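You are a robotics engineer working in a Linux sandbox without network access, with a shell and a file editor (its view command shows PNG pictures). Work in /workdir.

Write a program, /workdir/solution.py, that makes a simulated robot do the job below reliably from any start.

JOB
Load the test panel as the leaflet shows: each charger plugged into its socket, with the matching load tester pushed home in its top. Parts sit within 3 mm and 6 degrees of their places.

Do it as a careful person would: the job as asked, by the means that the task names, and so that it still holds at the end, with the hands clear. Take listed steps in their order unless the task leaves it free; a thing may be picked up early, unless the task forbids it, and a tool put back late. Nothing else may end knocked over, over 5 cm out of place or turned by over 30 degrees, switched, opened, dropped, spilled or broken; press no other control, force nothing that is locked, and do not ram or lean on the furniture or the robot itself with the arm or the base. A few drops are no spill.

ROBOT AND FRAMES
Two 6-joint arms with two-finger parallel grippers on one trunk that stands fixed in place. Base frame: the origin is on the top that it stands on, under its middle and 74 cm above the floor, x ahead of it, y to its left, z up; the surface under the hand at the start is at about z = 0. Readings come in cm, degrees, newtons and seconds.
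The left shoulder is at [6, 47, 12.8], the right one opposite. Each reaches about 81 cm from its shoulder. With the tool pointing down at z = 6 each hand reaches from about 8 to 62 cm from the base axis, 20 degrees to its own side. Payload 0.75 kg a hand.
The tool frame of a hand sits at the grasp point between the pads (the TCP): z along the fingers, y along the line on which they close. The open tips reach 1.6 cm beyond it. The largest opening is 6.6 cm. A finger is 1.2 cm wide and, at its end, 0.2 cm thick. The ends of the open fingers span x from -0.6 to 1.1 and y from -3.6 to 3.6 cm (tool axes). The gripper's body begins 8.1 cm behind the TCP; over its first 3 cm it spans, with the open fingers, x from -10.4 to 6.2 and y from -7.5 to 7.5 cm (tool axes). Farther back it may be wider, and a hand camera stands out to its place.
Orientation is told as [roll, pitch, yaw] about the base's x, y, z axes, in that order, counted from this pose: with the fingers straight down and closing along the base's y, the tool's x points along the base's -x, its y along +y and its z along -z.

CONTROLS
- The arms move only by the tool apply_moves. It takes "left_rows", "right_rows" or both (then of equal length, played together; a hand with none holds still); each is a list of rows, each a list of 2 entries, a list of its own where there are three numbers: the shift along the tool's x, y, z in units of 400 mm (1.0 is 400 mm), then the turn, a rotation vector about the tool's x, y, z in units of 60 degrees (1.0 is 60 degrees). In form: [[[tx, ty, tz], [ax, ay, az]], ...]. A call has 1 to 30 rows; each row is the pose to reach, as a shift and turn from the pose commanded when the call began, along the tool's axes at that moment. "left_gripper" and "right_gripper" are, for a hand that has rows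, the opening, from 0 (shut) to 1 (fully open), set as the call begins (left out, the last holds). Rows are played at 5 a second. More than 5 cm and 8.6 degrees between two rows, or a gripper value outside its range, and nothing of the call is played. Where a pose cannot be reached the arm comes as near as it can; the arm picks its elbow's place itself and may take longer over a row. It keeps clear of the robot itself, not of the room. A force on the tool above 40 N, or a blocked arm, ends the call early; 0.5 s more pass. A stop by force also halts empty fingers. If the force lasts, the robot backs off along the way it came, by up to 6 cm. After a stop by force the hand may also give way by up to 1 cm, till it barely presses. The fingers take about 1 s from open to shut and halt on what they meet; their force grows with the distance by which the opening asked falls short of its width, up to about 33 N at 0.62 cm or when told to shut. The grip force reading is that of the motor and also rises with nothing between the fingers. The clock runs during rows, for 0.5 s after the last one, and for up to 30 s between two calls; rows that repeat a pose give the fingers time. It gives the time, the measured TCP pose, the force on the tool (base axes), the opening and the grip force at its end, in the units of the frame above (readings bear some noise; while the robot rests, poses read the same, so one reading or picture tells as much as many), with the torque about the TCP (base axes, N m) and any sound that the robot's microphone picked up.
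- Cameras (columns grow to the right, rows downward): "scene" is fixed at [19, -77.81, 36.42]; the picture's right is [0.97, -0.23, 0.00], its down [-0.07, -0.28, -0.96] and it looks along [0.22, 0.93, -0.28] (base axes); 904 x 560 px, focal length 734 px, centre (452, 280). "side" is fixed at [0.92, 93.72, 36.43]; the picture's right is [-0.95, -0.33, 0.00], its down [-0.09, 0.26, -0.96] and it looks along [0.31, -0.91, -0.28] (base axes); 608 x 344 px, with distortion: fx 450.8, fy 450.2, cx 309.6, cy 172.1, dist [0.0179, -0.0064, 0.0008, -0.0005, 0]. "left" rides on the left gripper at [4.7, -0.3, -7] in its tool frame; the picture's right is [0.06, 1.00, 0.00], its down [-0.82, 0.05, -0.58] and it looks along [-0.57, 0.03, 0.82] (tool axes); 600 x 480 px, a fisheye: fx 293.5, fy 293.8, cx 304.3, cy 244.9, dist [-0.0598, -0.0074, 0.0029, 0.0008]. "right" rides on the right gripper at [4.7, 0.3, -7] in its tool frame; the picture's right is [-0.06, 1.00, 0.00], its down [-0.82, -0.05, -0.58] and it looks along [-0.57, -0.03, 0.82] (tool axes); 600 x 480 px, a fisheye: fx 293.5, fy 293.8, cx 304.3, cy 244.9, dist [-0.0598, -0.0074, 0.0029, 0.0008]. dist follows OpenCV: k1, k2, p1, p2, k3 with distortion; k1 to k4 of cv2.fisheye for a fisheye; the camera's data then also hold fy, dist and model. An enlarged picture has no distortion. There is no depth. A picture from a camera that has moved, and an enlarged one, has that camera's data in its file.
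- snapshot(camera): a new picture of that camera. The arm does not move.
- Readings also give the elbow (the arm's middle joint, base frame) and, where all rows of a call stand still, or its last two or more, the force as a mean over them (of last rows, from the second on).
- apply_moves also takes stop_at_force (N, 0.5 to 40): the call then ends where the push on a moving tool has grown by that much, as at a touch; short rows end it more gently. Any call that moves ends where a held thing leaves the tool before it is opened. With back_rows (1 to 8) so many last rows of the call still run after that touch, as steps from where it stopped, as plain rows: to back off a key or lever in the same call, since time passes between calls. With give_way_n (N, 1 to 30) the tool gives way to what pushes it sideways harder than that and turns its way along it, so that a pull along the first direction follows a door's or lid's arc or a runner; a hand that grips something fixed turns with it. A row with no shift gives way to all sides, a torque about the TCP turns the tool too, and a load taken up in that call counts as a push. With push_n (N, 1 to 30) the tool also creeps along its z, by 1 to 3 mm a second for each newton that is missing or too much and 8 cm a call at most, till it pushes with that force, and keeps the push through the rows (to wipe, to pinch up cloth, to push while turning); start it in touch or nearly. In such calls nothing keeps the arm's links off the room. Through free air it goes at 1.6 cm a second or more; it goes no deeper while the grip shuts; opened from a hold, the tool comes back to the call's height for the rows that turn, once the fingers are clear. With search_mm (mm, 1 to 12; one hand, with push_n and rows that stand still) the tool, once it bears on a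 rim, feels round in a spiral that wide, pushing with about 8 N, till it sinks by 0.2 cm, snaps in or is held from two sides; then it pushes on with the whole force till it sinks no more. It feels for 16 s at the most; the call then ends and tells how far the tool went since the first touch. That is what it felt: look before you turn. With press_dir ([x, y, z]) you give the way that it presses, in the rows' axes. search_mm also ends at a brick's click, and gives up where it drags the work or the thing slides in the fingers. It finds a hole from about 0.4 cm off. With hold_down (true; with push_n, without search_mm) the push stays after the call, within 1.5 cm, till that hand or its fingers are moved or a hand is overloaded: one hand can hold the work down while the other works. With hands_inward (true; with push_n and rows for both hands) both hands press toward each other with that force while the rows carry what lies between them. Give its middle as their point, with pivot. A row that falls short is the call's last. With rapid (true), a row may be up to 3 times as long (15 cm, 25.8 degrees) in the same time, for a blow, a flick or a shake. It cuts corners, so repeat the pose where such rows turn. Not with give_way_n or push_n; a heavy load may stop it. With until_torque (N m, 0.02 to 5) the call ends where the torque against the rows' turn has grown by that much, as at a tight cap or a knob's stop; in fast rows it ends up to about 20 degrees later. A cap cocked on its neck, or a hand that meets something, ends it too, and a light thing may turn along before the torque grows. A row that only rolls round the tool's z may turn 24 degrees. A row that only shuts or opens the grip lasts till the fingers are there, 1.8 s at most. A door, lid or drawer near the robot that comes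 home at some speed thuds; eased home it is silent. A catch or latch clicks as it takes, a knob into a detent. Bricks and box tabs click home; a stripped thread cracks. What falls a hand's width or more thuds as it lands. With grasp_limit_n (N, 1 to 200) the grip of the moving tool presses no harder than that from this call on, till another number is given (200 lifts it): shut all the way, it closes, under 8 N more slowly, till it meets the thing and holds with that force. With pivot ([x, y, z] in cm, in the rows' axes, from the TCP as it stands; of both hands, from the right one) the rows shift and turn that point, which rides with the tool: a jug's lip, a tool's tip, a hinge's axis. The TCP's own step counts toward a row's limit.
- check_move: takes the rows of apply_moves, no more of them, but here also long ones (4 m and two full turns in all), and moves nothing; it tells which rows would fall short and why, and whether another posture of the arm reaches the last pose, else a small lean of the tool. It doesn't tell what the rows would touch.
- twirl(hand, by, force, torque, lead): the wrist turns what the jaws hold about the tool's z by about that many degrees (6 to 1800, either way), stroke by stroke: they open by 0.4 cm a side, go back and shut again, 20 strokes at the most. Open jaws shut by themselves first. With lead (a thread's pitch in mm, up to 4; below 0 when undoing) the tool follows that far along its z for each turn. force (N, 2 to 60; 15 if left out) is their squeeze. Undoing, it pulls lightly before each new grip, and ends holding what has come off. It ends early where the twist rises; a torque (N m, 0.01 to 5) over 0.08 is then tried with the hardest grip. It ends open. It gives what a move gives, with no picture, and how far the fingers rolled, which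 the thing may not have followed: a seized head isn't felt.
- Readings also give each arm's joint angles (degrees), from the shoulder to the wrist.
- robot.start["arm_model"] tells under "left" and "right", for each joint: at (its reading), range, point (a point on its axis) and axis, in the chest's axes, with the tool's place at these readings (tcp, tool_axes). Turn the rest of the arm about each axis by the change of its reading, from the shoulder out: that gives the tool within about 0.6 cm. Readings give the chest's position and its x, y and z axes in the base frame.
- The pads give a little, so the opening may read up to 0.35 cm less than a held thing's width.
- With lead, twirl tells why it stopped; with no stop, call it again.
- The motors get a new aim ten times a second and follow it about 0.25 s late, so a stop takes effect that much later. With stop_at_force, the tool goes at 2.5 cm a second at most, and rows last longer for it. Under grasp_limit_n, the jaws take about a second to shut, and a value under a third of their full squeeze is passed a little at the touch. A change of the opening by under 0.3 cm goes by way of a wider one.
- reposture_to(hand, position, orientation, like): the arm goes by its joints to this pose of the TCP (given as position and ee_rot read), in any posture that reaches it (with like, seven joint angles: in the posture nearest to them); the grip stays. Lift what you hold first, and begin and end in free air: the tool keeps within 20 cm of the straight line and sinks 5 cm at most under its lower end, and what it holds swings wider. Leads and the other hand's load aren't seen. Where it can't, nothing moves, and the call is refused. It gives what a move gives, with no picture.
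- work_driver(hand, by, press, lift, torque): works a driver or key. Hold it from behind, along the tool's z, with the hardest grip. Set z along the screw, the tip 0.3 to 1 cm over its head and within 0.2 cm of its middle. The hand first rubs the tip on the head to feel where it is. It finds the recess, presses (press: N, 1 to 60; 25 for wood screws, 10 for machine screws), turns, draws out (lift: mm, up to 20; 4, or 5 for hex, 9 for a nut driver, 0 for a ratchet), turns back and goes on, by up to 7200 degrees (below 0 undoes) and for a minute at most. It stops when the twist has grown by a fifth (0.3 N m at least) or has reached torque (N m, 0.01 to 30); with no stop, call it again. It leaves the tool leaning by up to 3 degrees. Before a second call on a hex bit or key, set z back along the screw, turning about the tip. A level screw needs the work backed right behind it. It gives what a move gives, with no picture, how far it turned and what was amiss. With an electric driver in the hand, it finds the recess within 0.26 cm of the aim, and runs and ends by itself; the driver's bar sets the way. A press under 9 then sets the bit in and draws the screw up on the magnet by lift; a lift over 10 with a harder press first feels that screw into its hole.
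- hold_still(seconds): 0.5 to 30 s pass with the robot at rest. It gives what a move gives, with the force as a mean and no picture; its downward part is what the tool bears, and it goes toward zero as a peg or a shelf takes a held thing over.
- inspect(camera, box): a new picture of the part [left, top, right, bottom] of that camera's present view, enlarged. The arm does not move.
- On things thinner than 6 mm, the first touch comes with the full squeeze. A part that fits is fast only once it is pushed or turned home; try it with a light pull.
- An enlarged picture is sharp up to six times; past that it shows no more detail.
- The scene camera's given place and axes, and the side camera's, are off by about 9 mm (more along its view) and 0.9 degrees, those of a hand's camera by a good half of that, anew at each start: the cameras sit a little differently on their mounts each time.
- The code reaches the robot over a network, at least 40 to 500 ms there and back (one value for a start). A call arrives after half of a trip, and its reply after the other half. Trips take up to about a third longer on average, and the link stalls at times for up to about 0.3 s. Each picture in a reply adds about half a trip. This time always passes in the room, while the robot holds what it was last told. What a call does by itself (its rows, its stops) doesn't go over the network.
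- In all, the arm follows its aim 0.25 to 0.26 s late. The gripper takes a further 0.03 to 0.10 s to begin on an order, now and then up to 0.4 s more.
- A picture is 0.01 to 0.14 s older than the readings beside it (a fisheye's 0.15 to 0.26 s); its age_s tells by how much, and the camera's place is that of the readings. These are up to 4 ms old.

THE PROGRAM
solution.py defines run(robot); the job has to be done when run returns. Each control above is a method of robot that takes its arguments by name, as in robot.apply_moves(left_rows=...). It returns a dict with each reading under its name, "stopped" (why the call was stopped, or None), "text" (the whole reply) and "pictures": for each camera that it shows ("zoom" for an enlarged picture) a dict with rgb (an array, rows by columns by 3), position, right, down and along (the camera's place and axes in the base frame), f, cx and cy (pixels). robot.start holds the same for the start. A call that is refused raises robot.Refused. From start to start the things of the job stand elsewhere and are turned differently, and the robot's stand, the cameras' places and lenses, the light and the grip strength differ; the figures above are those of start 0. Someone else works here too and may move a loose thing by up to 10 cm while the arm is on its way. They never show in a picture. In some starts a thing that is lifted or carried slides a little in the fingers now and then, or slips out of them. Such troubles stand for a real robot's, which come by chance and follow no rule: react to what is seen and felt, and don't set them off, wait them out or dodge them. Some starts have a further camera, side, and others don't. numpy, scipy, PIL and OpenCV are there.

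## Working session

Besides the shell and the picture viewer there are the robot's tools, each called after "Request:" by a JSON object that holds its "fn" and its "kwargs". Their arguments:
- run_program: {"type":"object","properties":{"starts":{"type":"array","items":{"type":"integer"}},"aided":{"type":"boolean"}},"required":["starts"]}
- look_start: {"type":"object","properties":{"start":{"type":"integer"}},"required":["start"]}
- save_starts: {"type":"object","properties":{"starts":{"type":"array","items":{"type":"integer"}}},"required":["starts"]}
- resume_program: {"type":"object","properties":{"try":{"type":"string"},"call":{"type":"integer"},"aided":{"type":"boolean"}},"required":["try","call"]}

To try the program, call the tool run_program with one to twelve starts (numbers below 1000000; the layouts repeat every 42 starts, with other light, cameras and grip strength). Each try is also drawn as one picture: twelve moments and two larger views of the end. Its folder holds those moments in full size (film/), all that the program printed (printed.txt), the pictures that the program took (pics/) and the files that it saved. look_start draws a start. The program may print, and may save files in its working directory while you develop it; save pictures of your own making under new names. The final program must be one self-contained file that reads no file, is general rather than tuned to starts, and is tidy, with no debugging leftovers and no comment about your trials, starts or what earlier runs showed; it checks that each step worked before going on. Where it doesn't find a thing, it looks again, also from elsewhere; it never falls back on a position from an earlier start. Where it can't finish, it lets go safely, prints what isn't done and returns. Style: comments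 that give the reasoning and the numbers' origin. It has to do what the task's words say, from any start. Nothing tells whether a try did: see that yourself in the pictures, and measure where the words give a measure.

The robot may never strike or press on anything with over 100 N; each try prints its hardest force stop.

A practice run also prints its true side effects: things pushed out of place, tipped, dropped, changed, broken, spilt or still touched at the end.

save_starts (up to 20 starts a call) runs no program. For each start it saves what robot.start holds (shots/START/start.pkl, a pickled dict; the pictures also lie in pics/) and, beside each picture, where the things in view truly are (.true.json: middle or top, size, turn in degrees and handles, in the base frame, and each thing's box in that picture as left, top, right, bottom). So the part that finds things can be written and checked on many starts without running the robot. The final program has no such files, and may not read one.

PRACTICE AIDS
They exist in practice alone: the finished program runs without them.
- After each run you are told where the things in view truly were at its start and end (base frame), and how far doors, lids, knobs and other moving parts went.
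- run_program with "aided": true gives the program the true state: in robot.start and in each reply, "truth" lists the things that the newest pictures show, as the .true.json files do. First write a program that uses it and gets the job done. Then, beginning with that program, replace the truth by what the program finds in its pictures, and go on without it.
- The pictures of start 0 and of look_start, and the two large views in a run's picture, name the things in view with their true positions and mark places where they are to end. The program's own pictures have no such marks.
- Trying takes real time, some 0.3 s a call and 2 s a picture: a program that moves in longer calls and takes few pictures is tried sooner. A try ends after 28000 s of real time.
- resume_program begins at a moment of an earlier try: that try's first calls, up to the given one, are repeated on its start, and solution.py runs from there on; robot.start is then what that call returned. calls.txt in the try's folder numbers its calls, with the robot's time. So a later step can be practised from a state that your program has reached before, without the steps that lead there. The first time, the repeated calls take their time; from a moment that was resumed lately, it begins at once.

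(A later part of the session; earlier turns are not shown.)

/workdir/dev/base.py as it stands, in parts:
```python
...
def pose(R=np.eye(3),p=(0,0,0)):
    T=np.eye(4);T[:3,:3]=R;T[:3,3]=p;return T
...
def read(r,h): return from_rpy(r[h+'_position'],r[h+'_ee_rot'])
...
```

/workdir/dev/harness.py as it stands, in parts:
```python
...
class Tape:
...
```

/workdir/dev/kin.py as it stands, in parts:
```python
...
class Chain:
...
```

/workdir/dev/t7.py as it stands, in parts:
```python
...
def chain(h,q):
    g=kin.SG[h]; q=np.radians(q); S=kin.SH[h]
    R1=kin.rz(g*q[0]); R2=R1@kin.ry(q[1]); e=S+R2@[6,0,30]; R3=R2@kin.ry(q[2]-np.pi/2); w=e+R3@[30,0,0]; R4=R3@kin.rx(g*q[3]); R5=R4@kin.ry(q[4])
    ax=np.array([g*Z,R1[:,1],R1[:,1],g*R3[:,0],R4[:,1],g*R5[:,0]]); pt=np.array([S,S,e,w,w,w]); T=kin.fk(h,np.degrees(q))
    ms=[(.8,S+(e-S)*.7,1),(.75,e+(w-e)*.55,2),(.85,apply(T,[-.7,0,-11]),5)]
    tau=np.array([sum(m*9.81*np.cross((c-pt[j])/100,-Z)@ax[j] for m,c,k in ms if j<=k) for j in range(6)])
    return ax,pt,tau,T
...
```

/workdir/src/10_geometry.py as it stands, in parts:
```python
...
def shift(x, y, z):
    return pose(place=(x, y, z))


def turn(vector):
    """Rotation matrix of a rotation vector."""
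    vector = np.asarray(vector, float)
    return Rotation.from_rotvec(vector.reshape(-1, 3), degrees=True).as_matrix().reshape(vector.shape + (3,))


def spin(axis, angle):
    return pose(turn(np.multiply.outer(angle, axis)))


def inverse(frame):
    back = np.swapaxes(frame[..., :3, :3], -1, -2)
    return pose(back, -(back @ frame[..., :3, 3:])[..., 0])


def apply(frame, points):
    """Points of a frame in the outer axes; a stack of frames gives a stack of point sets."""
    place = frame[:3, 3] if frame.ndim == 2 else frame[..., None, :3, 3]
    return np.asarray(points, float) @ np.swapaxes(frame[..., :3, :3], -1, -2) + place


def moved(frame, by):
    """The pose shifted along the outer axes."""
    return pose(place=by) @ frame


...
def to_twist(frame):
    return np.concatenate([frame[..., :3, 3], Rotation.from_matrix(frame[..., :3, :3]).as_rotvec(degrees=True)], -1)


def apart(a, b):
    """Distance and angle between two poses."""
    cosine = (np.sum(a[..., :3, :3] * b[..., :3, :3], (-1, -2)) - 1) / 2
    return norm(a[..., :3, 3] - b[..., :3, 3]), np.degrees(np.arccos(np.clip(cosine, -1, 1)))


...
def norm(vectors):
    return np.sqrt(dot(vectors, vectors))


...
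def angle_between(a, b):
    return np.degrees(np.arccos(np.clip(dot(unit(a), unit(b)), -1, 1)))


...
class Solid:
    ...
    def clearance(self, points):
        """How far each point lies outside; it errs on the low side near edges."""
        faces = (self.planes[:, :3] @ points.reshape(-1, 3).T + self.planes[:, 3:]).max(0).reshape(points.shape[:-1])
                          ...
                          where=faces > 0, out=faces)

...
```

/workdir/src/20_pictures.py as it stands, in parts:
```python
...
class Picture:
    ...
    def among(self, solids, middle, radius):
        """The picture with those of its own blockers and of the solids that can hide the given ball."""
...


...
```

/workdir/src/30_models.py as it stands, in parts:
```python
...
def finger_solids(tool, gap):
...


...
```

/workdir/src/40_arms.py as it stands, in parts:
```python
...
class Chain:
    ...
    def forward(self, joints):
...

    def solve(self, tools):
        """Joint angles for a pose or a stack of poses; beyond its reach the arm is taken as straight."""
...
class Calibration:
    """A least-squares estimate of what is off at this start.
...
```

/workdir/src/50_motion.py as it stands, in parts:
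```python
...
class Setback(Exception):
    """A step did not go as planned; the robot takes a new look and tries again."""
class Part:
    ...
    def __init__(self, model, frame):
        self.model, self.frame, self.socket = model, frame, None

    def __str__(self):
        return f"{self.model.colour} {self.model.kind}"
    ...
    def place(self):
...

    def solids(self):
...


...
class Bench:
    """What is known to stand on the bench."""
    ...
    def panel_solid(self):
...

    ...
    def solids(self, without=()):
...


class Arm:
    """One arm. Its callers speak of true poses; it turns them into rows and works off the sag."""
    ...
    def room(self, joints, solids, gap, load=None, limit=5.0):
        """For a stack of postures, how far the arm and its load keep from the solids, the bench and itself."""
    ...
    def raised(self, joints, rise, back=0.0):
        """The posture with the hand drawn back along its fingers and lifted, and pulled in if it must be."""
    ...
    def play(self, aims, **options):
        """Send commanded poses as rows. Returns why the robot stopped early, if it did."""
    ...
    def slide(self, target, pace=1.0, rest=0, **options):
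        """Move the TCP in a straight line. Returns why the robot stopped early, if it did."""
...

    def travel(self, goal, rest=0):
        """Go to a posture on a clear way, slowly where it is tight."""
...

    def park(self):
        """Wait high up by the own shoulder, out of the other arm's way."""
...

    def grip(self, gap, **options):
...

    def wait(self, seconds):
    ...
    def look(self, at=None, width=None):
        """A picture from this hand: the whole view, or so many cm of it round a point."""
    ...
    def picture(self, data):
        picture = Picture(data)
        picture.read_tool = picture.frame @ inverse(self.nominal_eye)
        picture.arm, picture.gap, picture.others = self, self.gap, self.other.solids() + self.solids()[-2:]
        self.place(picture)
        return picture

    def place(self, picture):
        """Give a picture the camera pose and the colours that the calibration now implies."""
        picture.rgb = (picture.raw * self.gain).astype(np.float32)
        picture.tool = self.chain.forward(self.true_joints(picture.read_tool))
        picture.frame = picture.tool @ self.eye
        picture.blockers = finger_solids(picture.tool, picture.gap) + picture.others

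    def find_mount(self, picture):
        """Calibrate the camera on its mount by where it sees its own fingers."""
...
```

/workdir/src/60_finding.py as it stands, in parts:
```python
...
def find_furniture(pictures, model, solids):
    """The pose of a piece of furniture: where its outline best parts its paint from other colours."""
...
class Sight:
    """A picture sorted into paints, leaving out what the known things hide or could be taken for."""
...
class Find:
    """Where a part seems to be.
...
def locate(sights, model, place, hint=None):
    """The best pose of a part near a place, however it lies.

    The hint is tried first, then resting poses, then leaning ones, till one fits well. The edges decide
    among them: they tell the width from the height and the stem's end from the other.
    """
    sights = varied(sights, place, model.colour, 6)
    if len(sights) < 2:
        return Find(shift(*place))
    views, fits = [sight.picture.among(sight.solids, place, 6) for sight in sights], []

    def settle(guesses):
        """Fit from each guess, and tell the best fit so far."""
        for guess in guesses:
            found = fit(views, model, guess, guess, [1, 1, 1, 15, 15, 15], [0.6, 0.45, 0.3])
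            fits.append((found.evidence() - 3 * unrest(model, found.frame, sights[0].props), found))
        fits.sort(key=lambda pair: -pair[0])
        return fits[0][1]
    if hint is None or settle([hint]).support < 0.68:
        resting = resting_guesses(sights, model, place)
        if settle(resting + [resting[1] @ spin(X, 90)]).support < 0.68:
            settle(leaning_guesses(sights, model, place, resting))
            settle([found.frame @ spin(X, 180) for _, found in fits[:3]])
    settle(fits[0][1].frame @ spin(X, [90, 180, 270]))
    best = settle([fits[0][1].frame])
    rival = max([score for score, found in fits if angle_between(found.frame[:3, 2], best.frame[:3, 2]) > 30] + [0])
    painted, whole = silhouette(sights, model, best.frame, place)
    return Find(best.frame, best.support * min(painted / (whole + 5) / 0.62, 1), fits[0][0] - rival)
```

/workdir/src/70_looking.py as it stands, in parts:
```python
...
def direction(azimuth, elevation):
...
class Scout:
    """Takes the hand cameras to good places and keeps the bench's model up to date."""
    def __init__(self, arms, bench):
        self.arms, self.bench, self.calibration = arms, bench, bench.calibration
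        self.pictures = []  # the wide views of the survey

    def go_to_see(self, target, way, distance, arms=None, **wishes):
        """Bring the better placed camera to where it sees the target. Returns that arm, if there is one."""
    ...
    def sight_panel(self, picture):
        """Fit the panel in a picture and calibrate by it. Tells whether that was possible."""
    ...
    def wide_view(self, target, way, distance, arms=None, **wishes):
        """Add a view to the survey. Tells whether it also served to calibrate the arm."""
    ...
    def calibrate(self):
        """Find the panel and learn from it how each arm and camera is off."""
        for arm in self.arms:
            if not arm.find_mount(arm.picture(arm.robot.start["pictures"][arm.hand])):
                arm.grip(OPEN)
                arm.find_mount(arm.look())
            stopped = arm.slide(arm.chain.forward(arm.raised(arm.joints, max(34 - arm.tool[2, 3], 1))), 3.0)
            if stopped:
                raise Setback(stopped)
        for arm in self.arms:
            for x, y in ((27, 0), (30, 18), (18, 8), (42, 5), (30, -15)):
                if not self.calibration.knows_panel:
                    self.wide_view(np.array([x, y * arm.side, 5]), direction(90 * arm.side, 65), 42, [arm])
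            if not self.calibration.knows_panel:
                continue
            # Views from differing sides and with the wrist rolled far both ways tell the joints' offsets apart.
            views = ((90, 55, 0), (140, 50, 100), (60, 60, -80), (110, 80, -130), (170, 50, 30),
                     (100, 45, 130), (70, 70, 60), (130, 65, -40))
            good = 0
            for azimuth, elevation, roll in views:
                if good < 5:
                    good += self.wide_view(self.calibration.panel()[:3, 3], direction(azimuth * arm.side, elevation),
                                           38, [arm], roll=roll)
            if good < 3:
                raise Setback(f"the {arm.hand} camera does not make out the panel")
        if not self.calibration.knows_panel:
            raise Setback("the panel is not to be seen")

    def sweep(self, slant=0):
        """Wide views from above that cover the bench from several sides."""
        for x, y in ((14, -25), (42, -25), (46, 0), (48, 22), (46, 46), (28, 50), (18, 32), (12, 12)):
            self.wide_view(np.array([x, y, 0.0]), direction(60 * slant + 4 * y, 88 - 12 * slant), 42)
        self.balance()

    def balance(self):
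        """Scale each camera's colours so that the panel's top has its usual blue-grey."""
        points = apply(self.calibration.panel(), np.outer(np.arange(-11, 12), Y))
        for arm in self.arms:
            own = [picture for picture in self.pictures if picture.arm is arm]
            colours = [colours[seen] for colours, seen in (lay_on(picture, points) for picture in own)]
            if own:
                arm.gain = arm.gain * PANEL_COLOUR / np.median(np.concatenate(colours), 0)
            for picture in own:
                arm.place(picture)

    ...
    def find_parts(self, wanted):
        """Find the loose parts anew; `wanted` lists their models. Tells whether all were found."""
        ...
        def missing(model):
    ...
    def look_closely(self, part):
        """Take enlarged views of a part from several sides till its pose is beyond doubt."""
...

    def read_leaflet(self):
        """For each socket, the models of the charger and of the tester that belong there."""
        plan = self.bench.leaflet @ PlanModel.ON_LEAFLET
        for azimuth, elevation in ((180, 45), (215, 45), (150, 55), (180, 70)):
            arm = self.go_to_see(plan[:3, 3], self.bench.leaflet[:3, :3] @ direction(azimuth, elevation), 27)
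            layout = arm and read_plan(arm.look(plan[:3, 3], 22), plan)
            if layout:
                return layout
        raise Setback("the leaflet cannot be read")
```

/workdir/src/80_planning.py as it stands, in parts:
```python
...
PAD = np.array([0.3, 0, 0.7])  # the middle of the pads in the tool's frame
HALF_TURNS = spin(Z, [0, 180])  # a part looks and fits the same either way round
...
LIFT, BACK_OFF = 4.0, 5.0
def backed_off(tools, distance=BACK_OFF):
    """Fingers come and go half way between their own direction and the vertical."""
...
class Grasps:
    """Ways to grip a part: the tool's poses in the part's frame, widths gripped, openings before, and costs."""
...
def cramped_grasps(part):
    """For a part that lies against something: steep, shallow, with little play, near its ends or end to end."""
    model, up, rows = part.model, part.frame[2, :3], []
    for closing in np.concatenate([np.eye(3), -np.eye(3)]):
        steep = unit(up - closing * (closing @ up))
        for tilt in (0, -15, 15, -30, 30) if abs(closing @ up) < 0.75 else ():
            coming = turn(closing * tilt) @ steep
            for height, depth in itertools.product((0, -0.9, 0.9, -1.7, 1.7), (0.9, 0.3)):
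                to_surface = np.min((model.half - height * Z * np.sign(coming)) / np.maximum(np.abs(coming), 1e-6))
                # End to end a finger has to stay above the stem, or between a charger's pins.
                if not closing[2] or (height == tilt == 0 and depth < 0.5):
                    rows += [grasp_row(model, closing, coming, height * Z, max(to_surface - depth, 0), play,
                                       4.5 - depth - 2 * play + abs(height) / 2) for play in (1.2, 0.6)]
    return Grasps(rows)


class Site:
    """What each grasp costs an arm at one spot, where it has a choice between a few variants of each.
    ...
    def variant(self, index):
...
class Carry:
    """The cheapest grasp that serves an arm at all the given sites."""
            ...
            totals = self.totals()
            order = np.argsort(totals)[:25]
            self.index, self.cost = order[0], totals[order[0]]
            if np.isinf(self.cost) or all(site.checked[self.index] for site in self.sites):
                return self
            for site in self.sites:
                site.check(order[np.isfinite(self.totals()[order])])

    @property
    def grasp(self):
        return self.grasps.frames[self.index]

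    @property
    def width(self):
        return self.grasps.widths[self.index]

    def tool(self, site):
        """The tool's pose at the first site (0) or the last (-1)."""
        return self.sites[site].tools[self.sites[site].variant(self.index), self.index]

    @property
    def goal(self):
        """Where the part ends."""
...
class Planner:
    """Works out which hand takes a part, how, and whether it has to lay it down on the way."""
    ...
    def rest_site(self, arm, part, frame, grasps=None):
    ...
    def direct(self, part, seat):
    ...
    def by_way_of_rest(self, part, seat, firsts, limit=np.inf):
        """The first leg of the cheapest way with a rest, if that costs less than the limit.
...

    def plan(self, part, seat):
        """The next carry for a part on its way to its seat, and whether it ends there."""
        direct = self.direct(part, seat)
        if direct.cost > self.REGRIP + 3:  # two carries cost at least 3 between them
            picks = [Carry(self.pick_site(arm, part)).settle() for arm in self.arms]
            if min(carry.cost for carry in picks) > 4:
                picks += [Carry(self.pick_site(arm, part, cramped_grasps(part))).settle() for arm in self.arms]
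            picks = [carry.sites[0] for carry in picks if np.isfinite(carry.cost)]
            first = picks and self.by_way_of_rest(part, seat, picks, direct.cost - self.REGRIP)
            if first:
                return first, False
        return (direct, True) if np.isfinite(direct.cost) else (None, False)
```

```bash
cd /workdir; python3 - <<'E'
p='src/80_planning.py'; s=open(p).read()
s=s.replace('''                # End to end a finger has to stay above the stem, or between a charger's pins.
                if not closing[2] or (height == tilt == 0 and depth < 0.5):''','''                # End to end, a fingertip just fits between a charger's pins.
                if not closing[2] or (model.kind == "charger" and height == tilt == 0 and depth < 0.5):''')
s=s.replace('''    def tool(self, site):''','''    @property
    def opening(self):
        return self.grasps.openings[self.index]

    def tool(self, site):''')
s=s.replace('''    def plan(self, part, seat):''','''    def held(self, arm):
        """The grasp that an arm has now."""
        return Grasps([(inverse(arm.hold), arm.gap, arm.gap + 1.2, 0)])

    def aim(self, arm, frame):
        """The tool's pose that brings the held part to a pose, one way round or the other."""
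        carry = Carry(self.rest_site(arm, arm.part, frame, self.held(arm))).settle()
        if np.isinf(carry.cost):
            raise Setback(f"the {arm.part} has slid too far in the fingers")
        return carry.tool(0)

    def way_out(self, arm, seat):
        """Where to lay down a held part that cannot be seated as it is held."""
        here = Site(arm, self.held(arm), arm.tool[None, None], [])
        here.costs[:], here.checked[:] = 0, True
        carry = self.by_way_of_rest(arm.part, seat, [here])
        return carry.goal if carry else arm.part.frame

    def plan(self, part, seat):''')
open(p,'w').write(s)

p='src/70_looking.py'; s=open(p).read()
s=s.replace('''        if not self.calibration.knows_panel:
            raise Setback("the panel is not to be seen")
''','''        if not self.calibration.knows_panel:
            raise Setback("the panel is not to be seen")
        self.balance()
''')
a=s.index('    def sweep('); b=s.index('    def balance(')
s=s[:a]+'''    def sweep(self, slant=0):
        """Wide views that cover the bench from above, and the panel and what flanks it from the sides."""
        for x, y in ((14, -25), (42, -25), (46, 0), (48, 22), (46, 46), (28, 50), (18, 32), (12, 12)):
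            self.wide_view(np.array([x, y, 0.0]), direction(60 * slant + 4 * y, 88 - 12 * slant), 42)
        for y, azimuth in ((20, 170), (0, 90), (-22, -160), (-26, -50)):
            self.wide_view(apply(self.calibration.panel(), (4, y, 0)), direction(azimuth + 25 * slant, 58), 34)

'''+s[b:]
s=s.replace('''    def read_leaflet(self):''','''    def glance(self, arm, part):
        """The part's pose by one picture from where the arm is, or None if it is not there."""
        sight = Sight(arm.look(part.place, 12), self.bench, without=[part])
        found = fit([sight.picture.among(sight.solids, part.place, 6)], part.model, part.frame, part.frame,
                    [0.4, 0.4, 0.4, 4, 4, 4], [0.7, 0.45, 0.25, 0.15])
        painted, whole = silhouette([sight], part.model, found.frame, part.place)
        if found.support < 0.3 or painted < 0.45 * whole - 1:
            return None
        return found.frame if found.support > 0.5 else part.frame

    def read_leaflet(self):''')
open(p,'w').write(s)

p='src/60_finding.py'; s=open(p).read()
s=s.replace("        return Find(shift(*place))\n","        return Find(shift(*place), 0.3)  # too little seen to say either way\n")
open(p,'w').write(s)

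p='src/50_motion.py'; s=open(p).read()
s=s.replace('''        picture.arm, picture.gap, picture.others = self, self.gap, self.other.solids() + self.solids()[-2:]
''','''        picture.arm, picture.gap, picture.others = self, self.gap, self.other.solids() + self.solids()[-2:]
        picture.load = [] if self.part is None else [piece.at(self.hold) for piece in self.part.model.pieces]
''')
s=s.replace('''        picture.blockers = finger_solids(picture.tool, picture.gap) + picture.others
''','''        picture.blockers = finger_solids(picture.tool, picture.gap) + picture.others
        picture.blockers += [piece.at(picture.tool) for piece in picture.load]
''')
open(p,'w').write(s)
E
cat > src/85_handling.py <<'E'


# ---------------------------------------------------------------- handling parts

def misfit(frame, seat):
    """The distance and the angle between a part and its seat, whichever way round it is."""
    distances, angles = apart(frame, seat @ HALF_TURNS)
    return distances[0], angles.min()


def started(part, seat):
    """Whether the part stands with its stem some way into its hole."""
    offset = part.place - seat[:3, 3]
    return norm(offset[:2]) < 0.8 and offset[2] < part.model.stem - 0.3 and misfit(part.frame, seat)[1] < 15


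class Handler:
    """Picks parts up, lays them down and pushes them home."""

    def __init__(self, scout, planner):
        self.scout, self.planner, self.bench = scout, planner, scout.bench

    def move(self, arm, target, pace=1.0):
        stopped = arm.slide(target, pace)
        if stopped:
            raise Setback(stopped)

    def withdraw(self, arm, opening):
        arm.part = None
        arm.grip(opening)
        arm.slide(backed_off(arm.tool))

    def pick(self, part, carry):
        """Grip a part where it lies."""
        arm, tool = carry.arm, carry.tool(0)
        # The fingers open as wide as they can without coming nearer to anything.
        openings = np.minimum(carry.opening + np.array([0, 0.5, 1]), OPEN)
        rooms = [arm.room(arm.chain.solve(tool[None]), self.bench.solids([part]), gap, limit=1.5)[0] for gap in openings]
        opening = max(gap for gap, room in zip(openings, rooms) if room > min(rooms[0], 1.5) - 0.05)
        arm.other.park()
        arm.grip(opening)
        arm.travel(arm.chain.solve(backed_off(tool)), rest=3)
        # Someone may have moved it meanwhile; this last look also takes out what the calibration misses here.
        frame = self.scout.glance(arm, part)
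        if frame is None:
            raise Setback(f"the {part} is no longer where it was")
        tool, part.frame = frame @ inverse(part.frame) @ tool, frame
        # Each shrinking step starts from the lag that the last one left, and none reverses the joints' friction.
        for distance in (2.2, 0.8, 0):
            stopped = arm.slide(backed_off(tool, distance))
            if stopped or apart(arm.tool, backed_off(tool, distance))[0] > 0.9:
                self.withdraw(arm, opening)
                raise Setback(f"the fingers met something on their way to the {part}")
        arm.hold = inverse(arm.tool) @ tool @ inverse(carry.grasp)
        arm.grip(0)
        if not -0.45 < arm.gap - carry.width < 0.3:  # the pads give by up to 0.35 cm
            self.withdraw(arm, opening)
            raise Setback(f"the fingers did not close on the {part} as planned")
        # Closing has centred the part between the pads and turned it square.
        arm.part, arm.hold = part, pose(carry.grasp[:3, :3].T, arm.hold[:3, 3] * (1, 0, 1))

    def see_load(self, arm):
        """Measure how the part sits in the fingers. Between flat pads it can only slide and turn in their plane."""
        model = arm.part.model
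        picture = arm.look(apply(arm.tool, arm.hold[:3, 3]), 10)
        picture.blockers = finger_solids(picture.tool, picture.gap)
        pads = picture.tool @ shift(*PAD)

        def settle(x, z, angle):
            guess = pads @ shift(x, 0, z) @ spin(Y, angle) @ shift(*-PAD) @ arm.hold
            return fit([picture], model, guess, pads, [0.6, 0.1, 0.6, 2.5, 10, 3], [0.5, 0.3, 0.18, 0.1])
        found = settle(0, 0, 0)
        if found.support < 0.6:
            found = max([found] + [settle(*slip) for slip in itertools.product((-0.8, 0, 0.8), (0, 0.8), (-24, -8, 8, 24))],
                        key=Fit.evidence)
        if found.support > 0.4:
            arm.hold = inverse(picture.tool) @ found.frame

    def bring(self, arm, frame, rises):
        """Bring the held part over a pose and lower it to each of the heights in turn. Returns the tool's pose for it."""
        for _ in range(3):
            planned = self.planner.aim(arm, frame)
            arm.travel(arm.chain.solve(moved(planned, rises[0] * Z)), rest=3)
            self.see_load(arm)
            self.scout.sight_panel(arm.look())
            tool = self.planner.aim(arm, frame)
            distance, angle = apart(tool, planned)
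            if distance < 1 and angle < 8:
                for rise in rises[1:]:
                    self.move(arm, moved(tool, rise * Z), 0.7)
                return tool
        raise Setback(f"the {arm.part} keeps sliding in the fingers")

    def lift(self, arm):
        self.move(arm, moved(arm.tool, LIFT * Z), 0.7)
        if arm.gap < 0.7:
            raise Setback(f"the {arm.part} slipped out")

    def release(self, arm):
        arm.part.frame = arm.tool @ arm.hold
        self.withdraw(arm, arm.gap + 1.3)

    def lay_down(self, arm, frame):
        self.bring(arm, frame, (4, 1.6, 0.5, -0.1))
        self.release(arm)

    def push(self, arm, tool, force, search):
        """Feel for the hole and push. Tells whether the part snapped home, and how high above home it ends."""
        lag, arm.heard = arm.lag, ""
        arm.play([arm.aim] * 3, push_n=force, search_mm=search, press_dir=(-arm.aim[2, :3]).tolist())
        # The robot now aims where the hand is; left so, the hand would sink as soon as it let go.
        arm.play([arm.motors.forward(arm.joints + lag)] * 2)
        return "snap" in arm.heard, (arm.tool @ arm.hold - tool @ arm.hold)[2, 3]

    def insert(self, arm, seat, lifted):
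        """Push the held part into its seat and let go. Tells whether it snapped home."""
        part = arm.part
        stem, force = part.model.stem, {"charger": 20, "tester": 15}[part.model.kind]
        for search in (4, 6, 8):
            tool = self.bring(arm, seat, stem + np.array([2.5, 1.4, 0.7, 0.22])) if lifted else arm.tool
            if not lifted:
                tool = moved(tool, (seat[2, 3] - part.place[2]) * Z)
            snapped, height = self.push(arm, tool, force, search)
            if not snapped and height < stem - 0.4:
                snapped, height = self.push(arm, tool, force + 7, 2)
            if not snapped:
                self.see_load(arm)
                height = (arm.tool @ arm.hold - seat)[2, 3]
            if snapped or height < stem - 0.5:
                self.release(arm)
                return snapped
            self.lift(arm)
            lifted = True
        raise Setback(f"the {part} does not find its hole")
E
cat > src/90_job.py <<'E'


# ---------------------------------------------------------------- the job

# The leaflet's four steps, by socket index. Within a step the order is free: chargers end with the
# socket that both arms reach best, as it serves as a rest till then; testers start far from the rack,
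# so that the slanted hand never has to pass over one.
STEPS = (("charger", (2, 1, 0)), ("charger", (5, 4, 3)), ("tester", (0, 1, 2)), ("tester", (3, 4, 5)))
SEAT_HEIGHT = {"charger": 2.5, "tester": 7.6}  # of the body's middle over the panel


class Job:
    PATIENCE = 20  # setbacks before it gives up

    def __init__(self, robot):
        self.robot, senses = robot, dict(robot.start)
        self.bench = Bench(Calibration(), [Chain(robot.start, hand).shoulder for hand in HANDS])
        self.arms = [Arm(robot, hand, self.bench, senses) for hand in HANDS]
        self.arms[0].other, self.arms[1].other = self.arms[::-1]
        self.scout, self.planner = Scout(self.arms, self.bench), Planner(self.arms, self.bench)
        self.handler = Handler(self.scout, self.planner)
        self.layout, self.surveys, self.up_to_date, self.seat_in_work = None, 0, False, None

    def seat(self, kind, socket):
        return self.bench.calibration.panel() @ shift(*SOCKETS[socket] + SEAT_HEIGHT[kind] * Z)

    def open_steps(self):
        """The steps that are not done, each with its sockets that are not."""
        done = {(part.model.kind, part.socket) for part in self.bench.parts}
        steps = [(kind, [socket for socket in sockets if (kind, socket) not in done]) for kind, sockets in STEPS]
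        return [(kind, sockets) for kind, sockets in steps if sockets]

    def survey(self):
        """Look over the whole bench, each time from other sides, and once more if something is missing."""
        if self.surveys:
            self.scout.pictures.clear()
        for _ in range(2):
            self.scout.sweep((0, 1, -1, 2)[self.surveys % 4])
            self.surveys += 1
            furniture_found = self.scout.find_furniture()
            if self.bench.leaflet is None or self.layout is None and not furniture_found and self.surveys < 2:
                continue
            self.bench.floor = 0
            self.layout = self.layout or self.scout.read_leaflet()
            if self.scout.find_parts([self.layout[socket][kind] for kind, sockets in self.open_steps() for socket in sockets]):
                break
        self.up_to_date = True

    def choose(self, kind, sockets):
        """The next socket and the part for it. A part that is on the panel already goes first."""
        panel = self.bench.panel_solid()
        options = [(socket, part) for socket in sockets for part in self.bench.parts
                   if part.socket is None and part.model is self.layout[socket][kind]]

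        def rank(option):
            socket, part = option
            on_panel = panel.clearance(part.place * (1, 1, 0) + Z) < 0
            return part.failures // 2, not on_panel, sockets.index(socket)
        if not options:
            self.up_to_date = False
            raise Setback(f"a {kind} is missing")
        options = [option for option in options if rank(option) == min(map(rank, options))]
        return min(options, key=lambda option: self.planner.direct(option[1], self.seat(kind, option[0])).cost)

    def advance(self, part, socket):
        """Carry a part to its seat, or to a rest from which it can get there."""
        seat = self.seat_in_work = self.seat(part.model.kind, socket)
        found = self.scout.look_closely(part)
        if found.merit < 0.42:
            self.up_to_date = False
            raise Setback(f"the {part} is not where it was")
        part.frame = found.frame
        carry, to_seat = self.planner.plan(part, seat)
        if carry is None:
            part.failures += 1
            raise Setback(f"no hand can get at the {part}")
        self.handler.pick(part, carry)
        in_hole = to_seat and started(part, seat)
        if not in_hole:
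            self.handler.lift(carry.arm)
        if not to_seat:
            self.handler.lay_down(carry.arm, carry.goal)
            return
        part.snapped |= self.handler.insert(carry.arm, seat, not in_hole)
        if not (part.snapped or in_hole) or not self.is_home(part, seat, carry.arm):
            raise Setback(f"the {part} is not home yet")
        part.socket = socket

    def is_home(self, part, seat, arm):
        """Whether the pictures show the part within the job's 3 mm and 6 degrees of its seat."""
        part.frame = min(seat @ HALF_TURNS, key=lambda frame: apart(frame, part.frame)[1])
        frame = self.scout.glance(arm, part)
        if frame is None or np.any(np.greater(misfit(frame, seat), (0.3, 6))):
            frame = self.scout.look_closely(part).frame
        if np.any(np.greater(misfit(frame, seat), (0.3, 6))):
            part.frame = frame
            return False
        return True

    def free_hands(self):
        """After a setback, lay down what a hand still holds."""
        for arm in self.arms:
            if arm.part is not None:
                arm.wait(1.0)  # time for the fingers to shut if the part has left them
                if arm.gap < 0.7:
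                    self.bench.parts.remove(arm.part)
                    arm.part, self.up_to_date = None, False
                    arm.slide(arm.chain.forward(arm.raised(arm.joints, 4)))
                else:
                    self.handler.see_load(arm)
                    self.handler.lay_down(arm, self.planner.way_out(arm, self.seat_in_work))

    def work(self):
        setbacks = 0
        while self.open_steps() and setbacks < self.PATIENCE:
            part = None
            try:
                self.free_hands()
                if not self.scout.calibrated:
                    self.scout.calibrate()
                if not self.up_to_date:
                    self.survey()
                socket, part = self.choose(*self.open_steps()[0])
                self.advance(part, socket)
            except (Setback, self.robot.Refused) as trouble:
                print(f"Setback: {trouble}")
                setbacks += 1
                if part is not None:
                    part.failures += 1

    def finish(self):
        """Leave the hands empty and clear, and say what is left undone."""
        for arm in self.arms:
            try:
                self.free_hands()
                arm.park()
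            except (Setback, self.robot.Refused) as trouble:
                print(f"The {arm.hand} arm stays where it is: {trouble}")
        for kind, sockets in self.open_steps():
            print(f"Not done: the {kind} at socket {', '.join(str(socket + 1) for socket in sorted(sockets))}")
        if not self.open_steps():
            print("The panel is loaded.")


def run(robot):
    job = Job(robot)
    job.work()
    job.finish()
E
python3 - <<'E'
p='/workdir/src/50_motion.py'; s=open(p).read()
s=s.replace('''        self.model, self.frame, self.socket = model, frame, None
''','''        self.model, self.frame, self.socket = model, frame, None
        self.snapped, self.failures = False, 0
''')
open(p,'w').write(s)
p='/workdir/src/70_looking.py'; s=open(p).read()
s=s.replace("        self.pictures = []  # the wide views of the survey\n","        self.pictures = []  # the wide views of the survey\n        self.calibrated = False\n")
s=s.replace("        self.balance()\n","        self.balance()\n        self.calibrated = True\n")
open(p,'w').write(s)
E
cat > src/00_head.py <<'E'
"""Load the test panel as its leaflet shows: six chargers into their sockets, then six load testers into them.

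1. Both hand cameras look at the panel from several postures, which calibrates the soft arms to about 1 mm.
2. Wide views give the furniture and the parts; an enlarged view of the leaflet gives the layout.
3. Each part is looked at closely, picked and pushed home till it snaps. Chargers mostly lie flat and have
   to stand, so the hand takes them at a slant; where that is awkward, it first lays them on the panel.
4. After any setback the hands are emptied and the robot looks again before it goes on.
"""
E
cat > dev/trace.py <<'E'


# ---- development tracing
import builtins, os, pickle, sys, time
sys.path.insert(0, '/workdir/dev')
from harness import Tape
cv2.setNumThreads(1)
np.set_printoptions(precision=2, suppress=True, linewidth=170)
_S = {}
def print(*a):
    builtins.print(f"[{_S['robot'].n} t={_S['job'].arms[0].senses['time_s']:.0f}]", *a, file=_S['log'], flush=True)
def _wrap(cls, name):
    def deco(after):
        old = getattr(cls, name)
        def new(*a, **k): return after(old, *a, **k)
        setattr(cls, name, new)
    return deco
_fits = []
_fit = fit
def fit(*a, **k):
    r = _fit(*a, **k); _fits.append(r); del _fits[:-60]; return r
_sil = silhouette
def silhouette(*a):
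    r = _S['sil'] = _sil(*a); return r
@_wrap(Scout, 'find_parts')
def _(old, s, w):
    r = old(s, w); print('parts', r, round(s.calibration.misfit), [f"{p.model.colour[:3]}{p.place.round(1)}" for p in s.bench.parts if p.socket is None and (p.model.kind == 'charger' or abs(p.place[2] - 4.2) > .4)]); return r
@_wrap(Scout, 'look_closely')
def _(old, s, p):
    n = _S['robot'].n; r = old(s, p); print(' close', p, r.frame[:3, 3], 'z', r.frame[:3, 2], 'moved', np.array(misfit(r.frame, p.frame)), f'merit {r.merit:.2f} lead {r.lead:.1f} from {n}'); return r
@_wrap(Scout, 'glance')
def _(old, s, a, p):
    r = old(s, a, p); f = _fits[-1]; print(' glance', f'sup {f.support:.2f} n {f.count} cover', _S['sil'], f.frame[:3, 3] - p.place, f'{apart(f.frame, p.frame)[1]:.1f}', 'NONE' if r is None else ''); return r
@_wrap(Planner, 'plan')
def _(old, s, p, seat):
    c, d = old(s, p, seat)
    if c: print('PLAN', p, c.arm.hand, 'seat' if d else 'rest', c.goal[:3, 3].round(1), f'cost {c.cost:.1f} w {c.width:.1f} tilt {angle_between(c.tool(0)[:3, 2], -Z):.0f}>{angle_between(c.tool(-1)[:3, 2], -Z):.0f} cam {"under" if c.tool(-1)[2, 0] < 0 else "top"} skew {c.sites[0].variant(c.index)}')
    return c, d
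@_wrap(Handler, 'pick')
def _(old, s, p, c):
    old(s, p, c); print(' picked gap', c.arm.gap, 'off', c.arm.hold[:3, 3] - inverse(c.grasp)[:3, 3])
@_wrap(Handler, 'see_load')
def _(old, s, a):
    h = a.hold; _fits.clear(); old(s, a); f = max(_fits, key=Fit.evidence); d = to_twist(shift(*-PAD) @ a.hold @ inverse(h) @ shift(*PAD))
    print(' load', f'sup {_fits[0].support:.2f}/{f.support:.2f} n {f.count}', d[:3], d[3:].round(1))
@_wrap(Handler, 'push')
def _(old, s, a, tool, force, search):
    def off(): T = a.tool @ a.hold; G = tool @ a.hold; return np.r_[T[:3, 3] - G[:3, 3]], Rotation.from_matrix(T[:3, :3] @ G[:3, :3].T).as_rotvec(degrees=True).round(1)
    b = off(); t = a.senses['time_s']; r = old(s, a, tool, force, search)
    print(' PUSH', force, search, 'SNAP' if r[0] else 'no', 'from', *b, 'to', *off(), 'went', a.senses.get(f'the {a.hand} tool went since the first touch'), f"{a.senses['time_s'] - t:.0f}s"); return r
@_wrap(Arm, 'play')
def _(old, a, aims, **o):
    r = old(a, aims, **o)
    if r and 'sank and' not in r: print('  stop:', r[:150])
    if a.senses['text'].count('heard') and 'push_n' not in o: print('  heard', a.senses.get('heard'))
    return r
def run(robot):
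    _S['log'] = open('log.txt', 'w'); robot = _S['robot'] = robot if isinstance(robot, Tape) else Tape(robot)
    job = _S['job'] = Job(robot)
    try:
        job.work(); job.finish()
    except Exception:
        import traceback; print(traceback.format_exc())
    print('cpu', round(time.process_time()), 'panel', job.bench.calibration.values[-3:])
E
cat > dev/build.py <<'E'
import glob,sys
s=''.join(open(f).read() for f in sorted(glob.glob('/workdir/src/*.py')))
if 'dev' in sys.argv: s+=open('/workdir/dev/trace.py').read()
compile(s,'solution.py','exec'); open('/workdir/solution.py','w').write(s); print(s.count('\n'),'lines')
E
python3 dev/build.py dev; (python3 dev/t41.py 0 6 11 14 16 > tmp/o1 2>&1 & python3 dev/t41.py 0 25 27 30 > tmp/o2 2>&1; wait); cat tmp/o1 tmp/o2 | sort -n
```

```text
2120 lines
6 [ 33. -14.] R36(4) R54(6) L36(4) Lt(3)R36(3) Lp(2)R24(2) Lt(2)R36(4) | R6(1) R0(1) R0(1) R0(1) R0(1) R0(1) | 7
11 [33. -4.] R54(6) L48(5) L36(4) Lp(2)R18(2) Lp(3)L24(2) Rp(2)L24(3) | R24(1) R6(1) R0(1) R12(1) R6(1) R0(1) | 8
14 [33.  1.] Lp(2)R18(2) L36(4) L36(4) Lp(2)R18(2) Lp(2)L12(2) Lp(2)L12(2) | R36(2) R18(1) R6(1) R18(2) R6(1) R0(1) | 9
16 [28.  1.] R*54(8) L54(5) Lp(2)L12(2) L54(8) Lp(3)L18(2) Rp(2)L24(3) | R24(2) R6(1) R6(1) R18(1) R6(1) R0(1) | 14
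25 [28.  1.] L54(6) L48(5) L48(5) Lp(2)R18(2) Lp(7)L18(2) Lp(2)L18(2) | R24(2) R6(1) R6(1) R18(1) R6(1) R0(1) | 11
27 [28. -9.] Lp(3)R18(2) L42(5) Lp(2)L12(2) Rp(2)R12(2) Lp(3)R18(2) Lp(2)L12(2) | R6(1) R0(1) R6(1) R6(1) R6(1) R0(1) | 13
30 [23. -4.] L60(8) L60(8) L6(1) Rp(3)R18(2) L42(6) Rp(2)L12(2) | R12(1) R0(1) R0(1) R6(1) R6(1) R0(1) | 11
```

Request:
{"fn": "run_program", "kwargs": {"starts": [0,8]}}

```text
start 0: the program ran to its end; ended at 1016 s after 447 calls; force stops 0; side effects: none; picture: runs/017_start0/film.png
truly, at the start (base frame, cm): white fast charger middle [22.2, 26.7, 1.4], turned -155.0 degrees; yellow load tester middle [40.6, -30.8, 3.8], turned -90.0 degrees; black fast charger middle [50.6, 12.4, 1.4], turned 94.0 degrees; red load tester middle [40.6, -20.2, 3.8], turned -90.0 degrees; green fast charger middle [50.8, 32.0, 1.4], turned -20.0 degrees; blue load tester middle [40.6, -25.5, 3.8], turned -90.0 degrees; green fast charger middle [40.3, 48.0, 1.4], turned 68.0 degrees; blue load tester middle [33.4, -25.5, 3.8], turned -90.0 degrees; white fast charger middle [22.1, 40.2, 1.4], turned -31.0 degrees; yellow load tester middle [33.4, -30.8, 3.8], turned -90.0 degrees; black fast charger middle [43.7, 16.0, 3.3], turned 179.0 degrees; red load tester middle [33.4, -20.2, 3.8], turned -90.0 degrees; leaflet middle [66.6, 1.6, 13.3], turned -89.0 degrees
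truly, at the end (base frame, cm): white fast charger middle [37.5, 9.0, 6.6], turned 90.0 degrees; yellow load tester middle [40.6, -30.8, 3.8], turned -90.0 degrees; black fast charger middle [37.5, 0.9, 6.6], turned 90.0 degrees; red load tester middle [40.6, -20.2, 3.8], turned -90.0 degrees; green fast charger middle [37.5, -7.0, 6.6], turned 90.0 degrees; blue load tester middle [40.6, -25.5, 3.8], turned -90.0 degrees; green fast charger middle [28.5, 9.1, 6.6], turned 90.0 degrees; blue load tester middle [33.4, -25.5, 3.8], turned -90.0 degrees; white fast charger middle [22.1, 40.2, 1.4], turned -31.0 degrees; yellow load tester middle [33.4, -30.8, 3.8], turned -90.0 degrees; black fast charger middle [28.5, -7.0, 6.6], turned -90.0 degrees; red load tester middle [33.4, -20.2, 3.8], turned -90.0 degrees

start 8: the program ran to its end; ended at 1053 s after 480 calls; force stops 0; side effects: none; picture: runs/017_start8/film.png
truly, at the start (base frame, cm): white fast charger middle [13.8, 14.7, 1.4], turned 158.0 degrees; yellow load tester middle [40.6, -30.8, 3.8], turned -90.0 degrees; black fast charger middle [12.8, 31.7, 1.4], turned 65.0 degrees; red load tester middle [40.6, -20.2, 3.8], turned -90.0 degrees; green fast charger middle [51.3, -0.7, 1.4], turned -21.0 degrees; blue load tester middle [40.6, -25.5, 3.8], turned -90.0 degrees; green fast charger middle [50.2, 27.3, 1.4], turned 76.0 degrees; blue load tester middle [33.4, -25.5, 3.8], turned -90.0 degrees; white fast charger middle [50.4, 11.9, 1.4], turned 61.0 degrees; yellow load tester middle [33.4, -30.8, 3.8], turned -90.0 degrees; black fast charger middle [21.3, 20.3, 1.4], turned -130.0 degrees; red load tester middle [33.4, -20.2, 3.8], turned -90.0 degrees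; leaflet middle [66.8, 0.3, 13.3], turned -90.0 degrees
truly, at the end (base frame, cm): white fast charger middle [37.5, 9.0, 6.6], turned 90.0 degrees; yellow load tester middle [28.5, 1.1, 12.2], turned 90.0 degrees; black fast charger middle [37.5, 1.0, 6.6], turned 90.0 degrees; red load tester middle [37.6, 1.0, 12.2], turned -90.0 degrees; green fast charger middle [37.5, -7.0, 6.6], turned 90.0 degrees; blue load tester middle [37.5, -7.0, 12.2], turned -90.0 degrees; green fast charger middle [28.5, 9.0, 6.6], turned 90.0 degrees; blue load tester middle [28.5, 9.1, 12.2], turned 90.0 degrees; white fast charger middle [28.5, 1.0, 6.6], turned 90.0 degrees; yellow load tester middle [37.3, 9.0, 12.2], turned -91.0 degrees; black fast charger middle [28.5, -7.0, 6.6], turned 90.0 degrees; red load tester middle [28.5, -7.0, 12.2], turned -90.0 degrees
```

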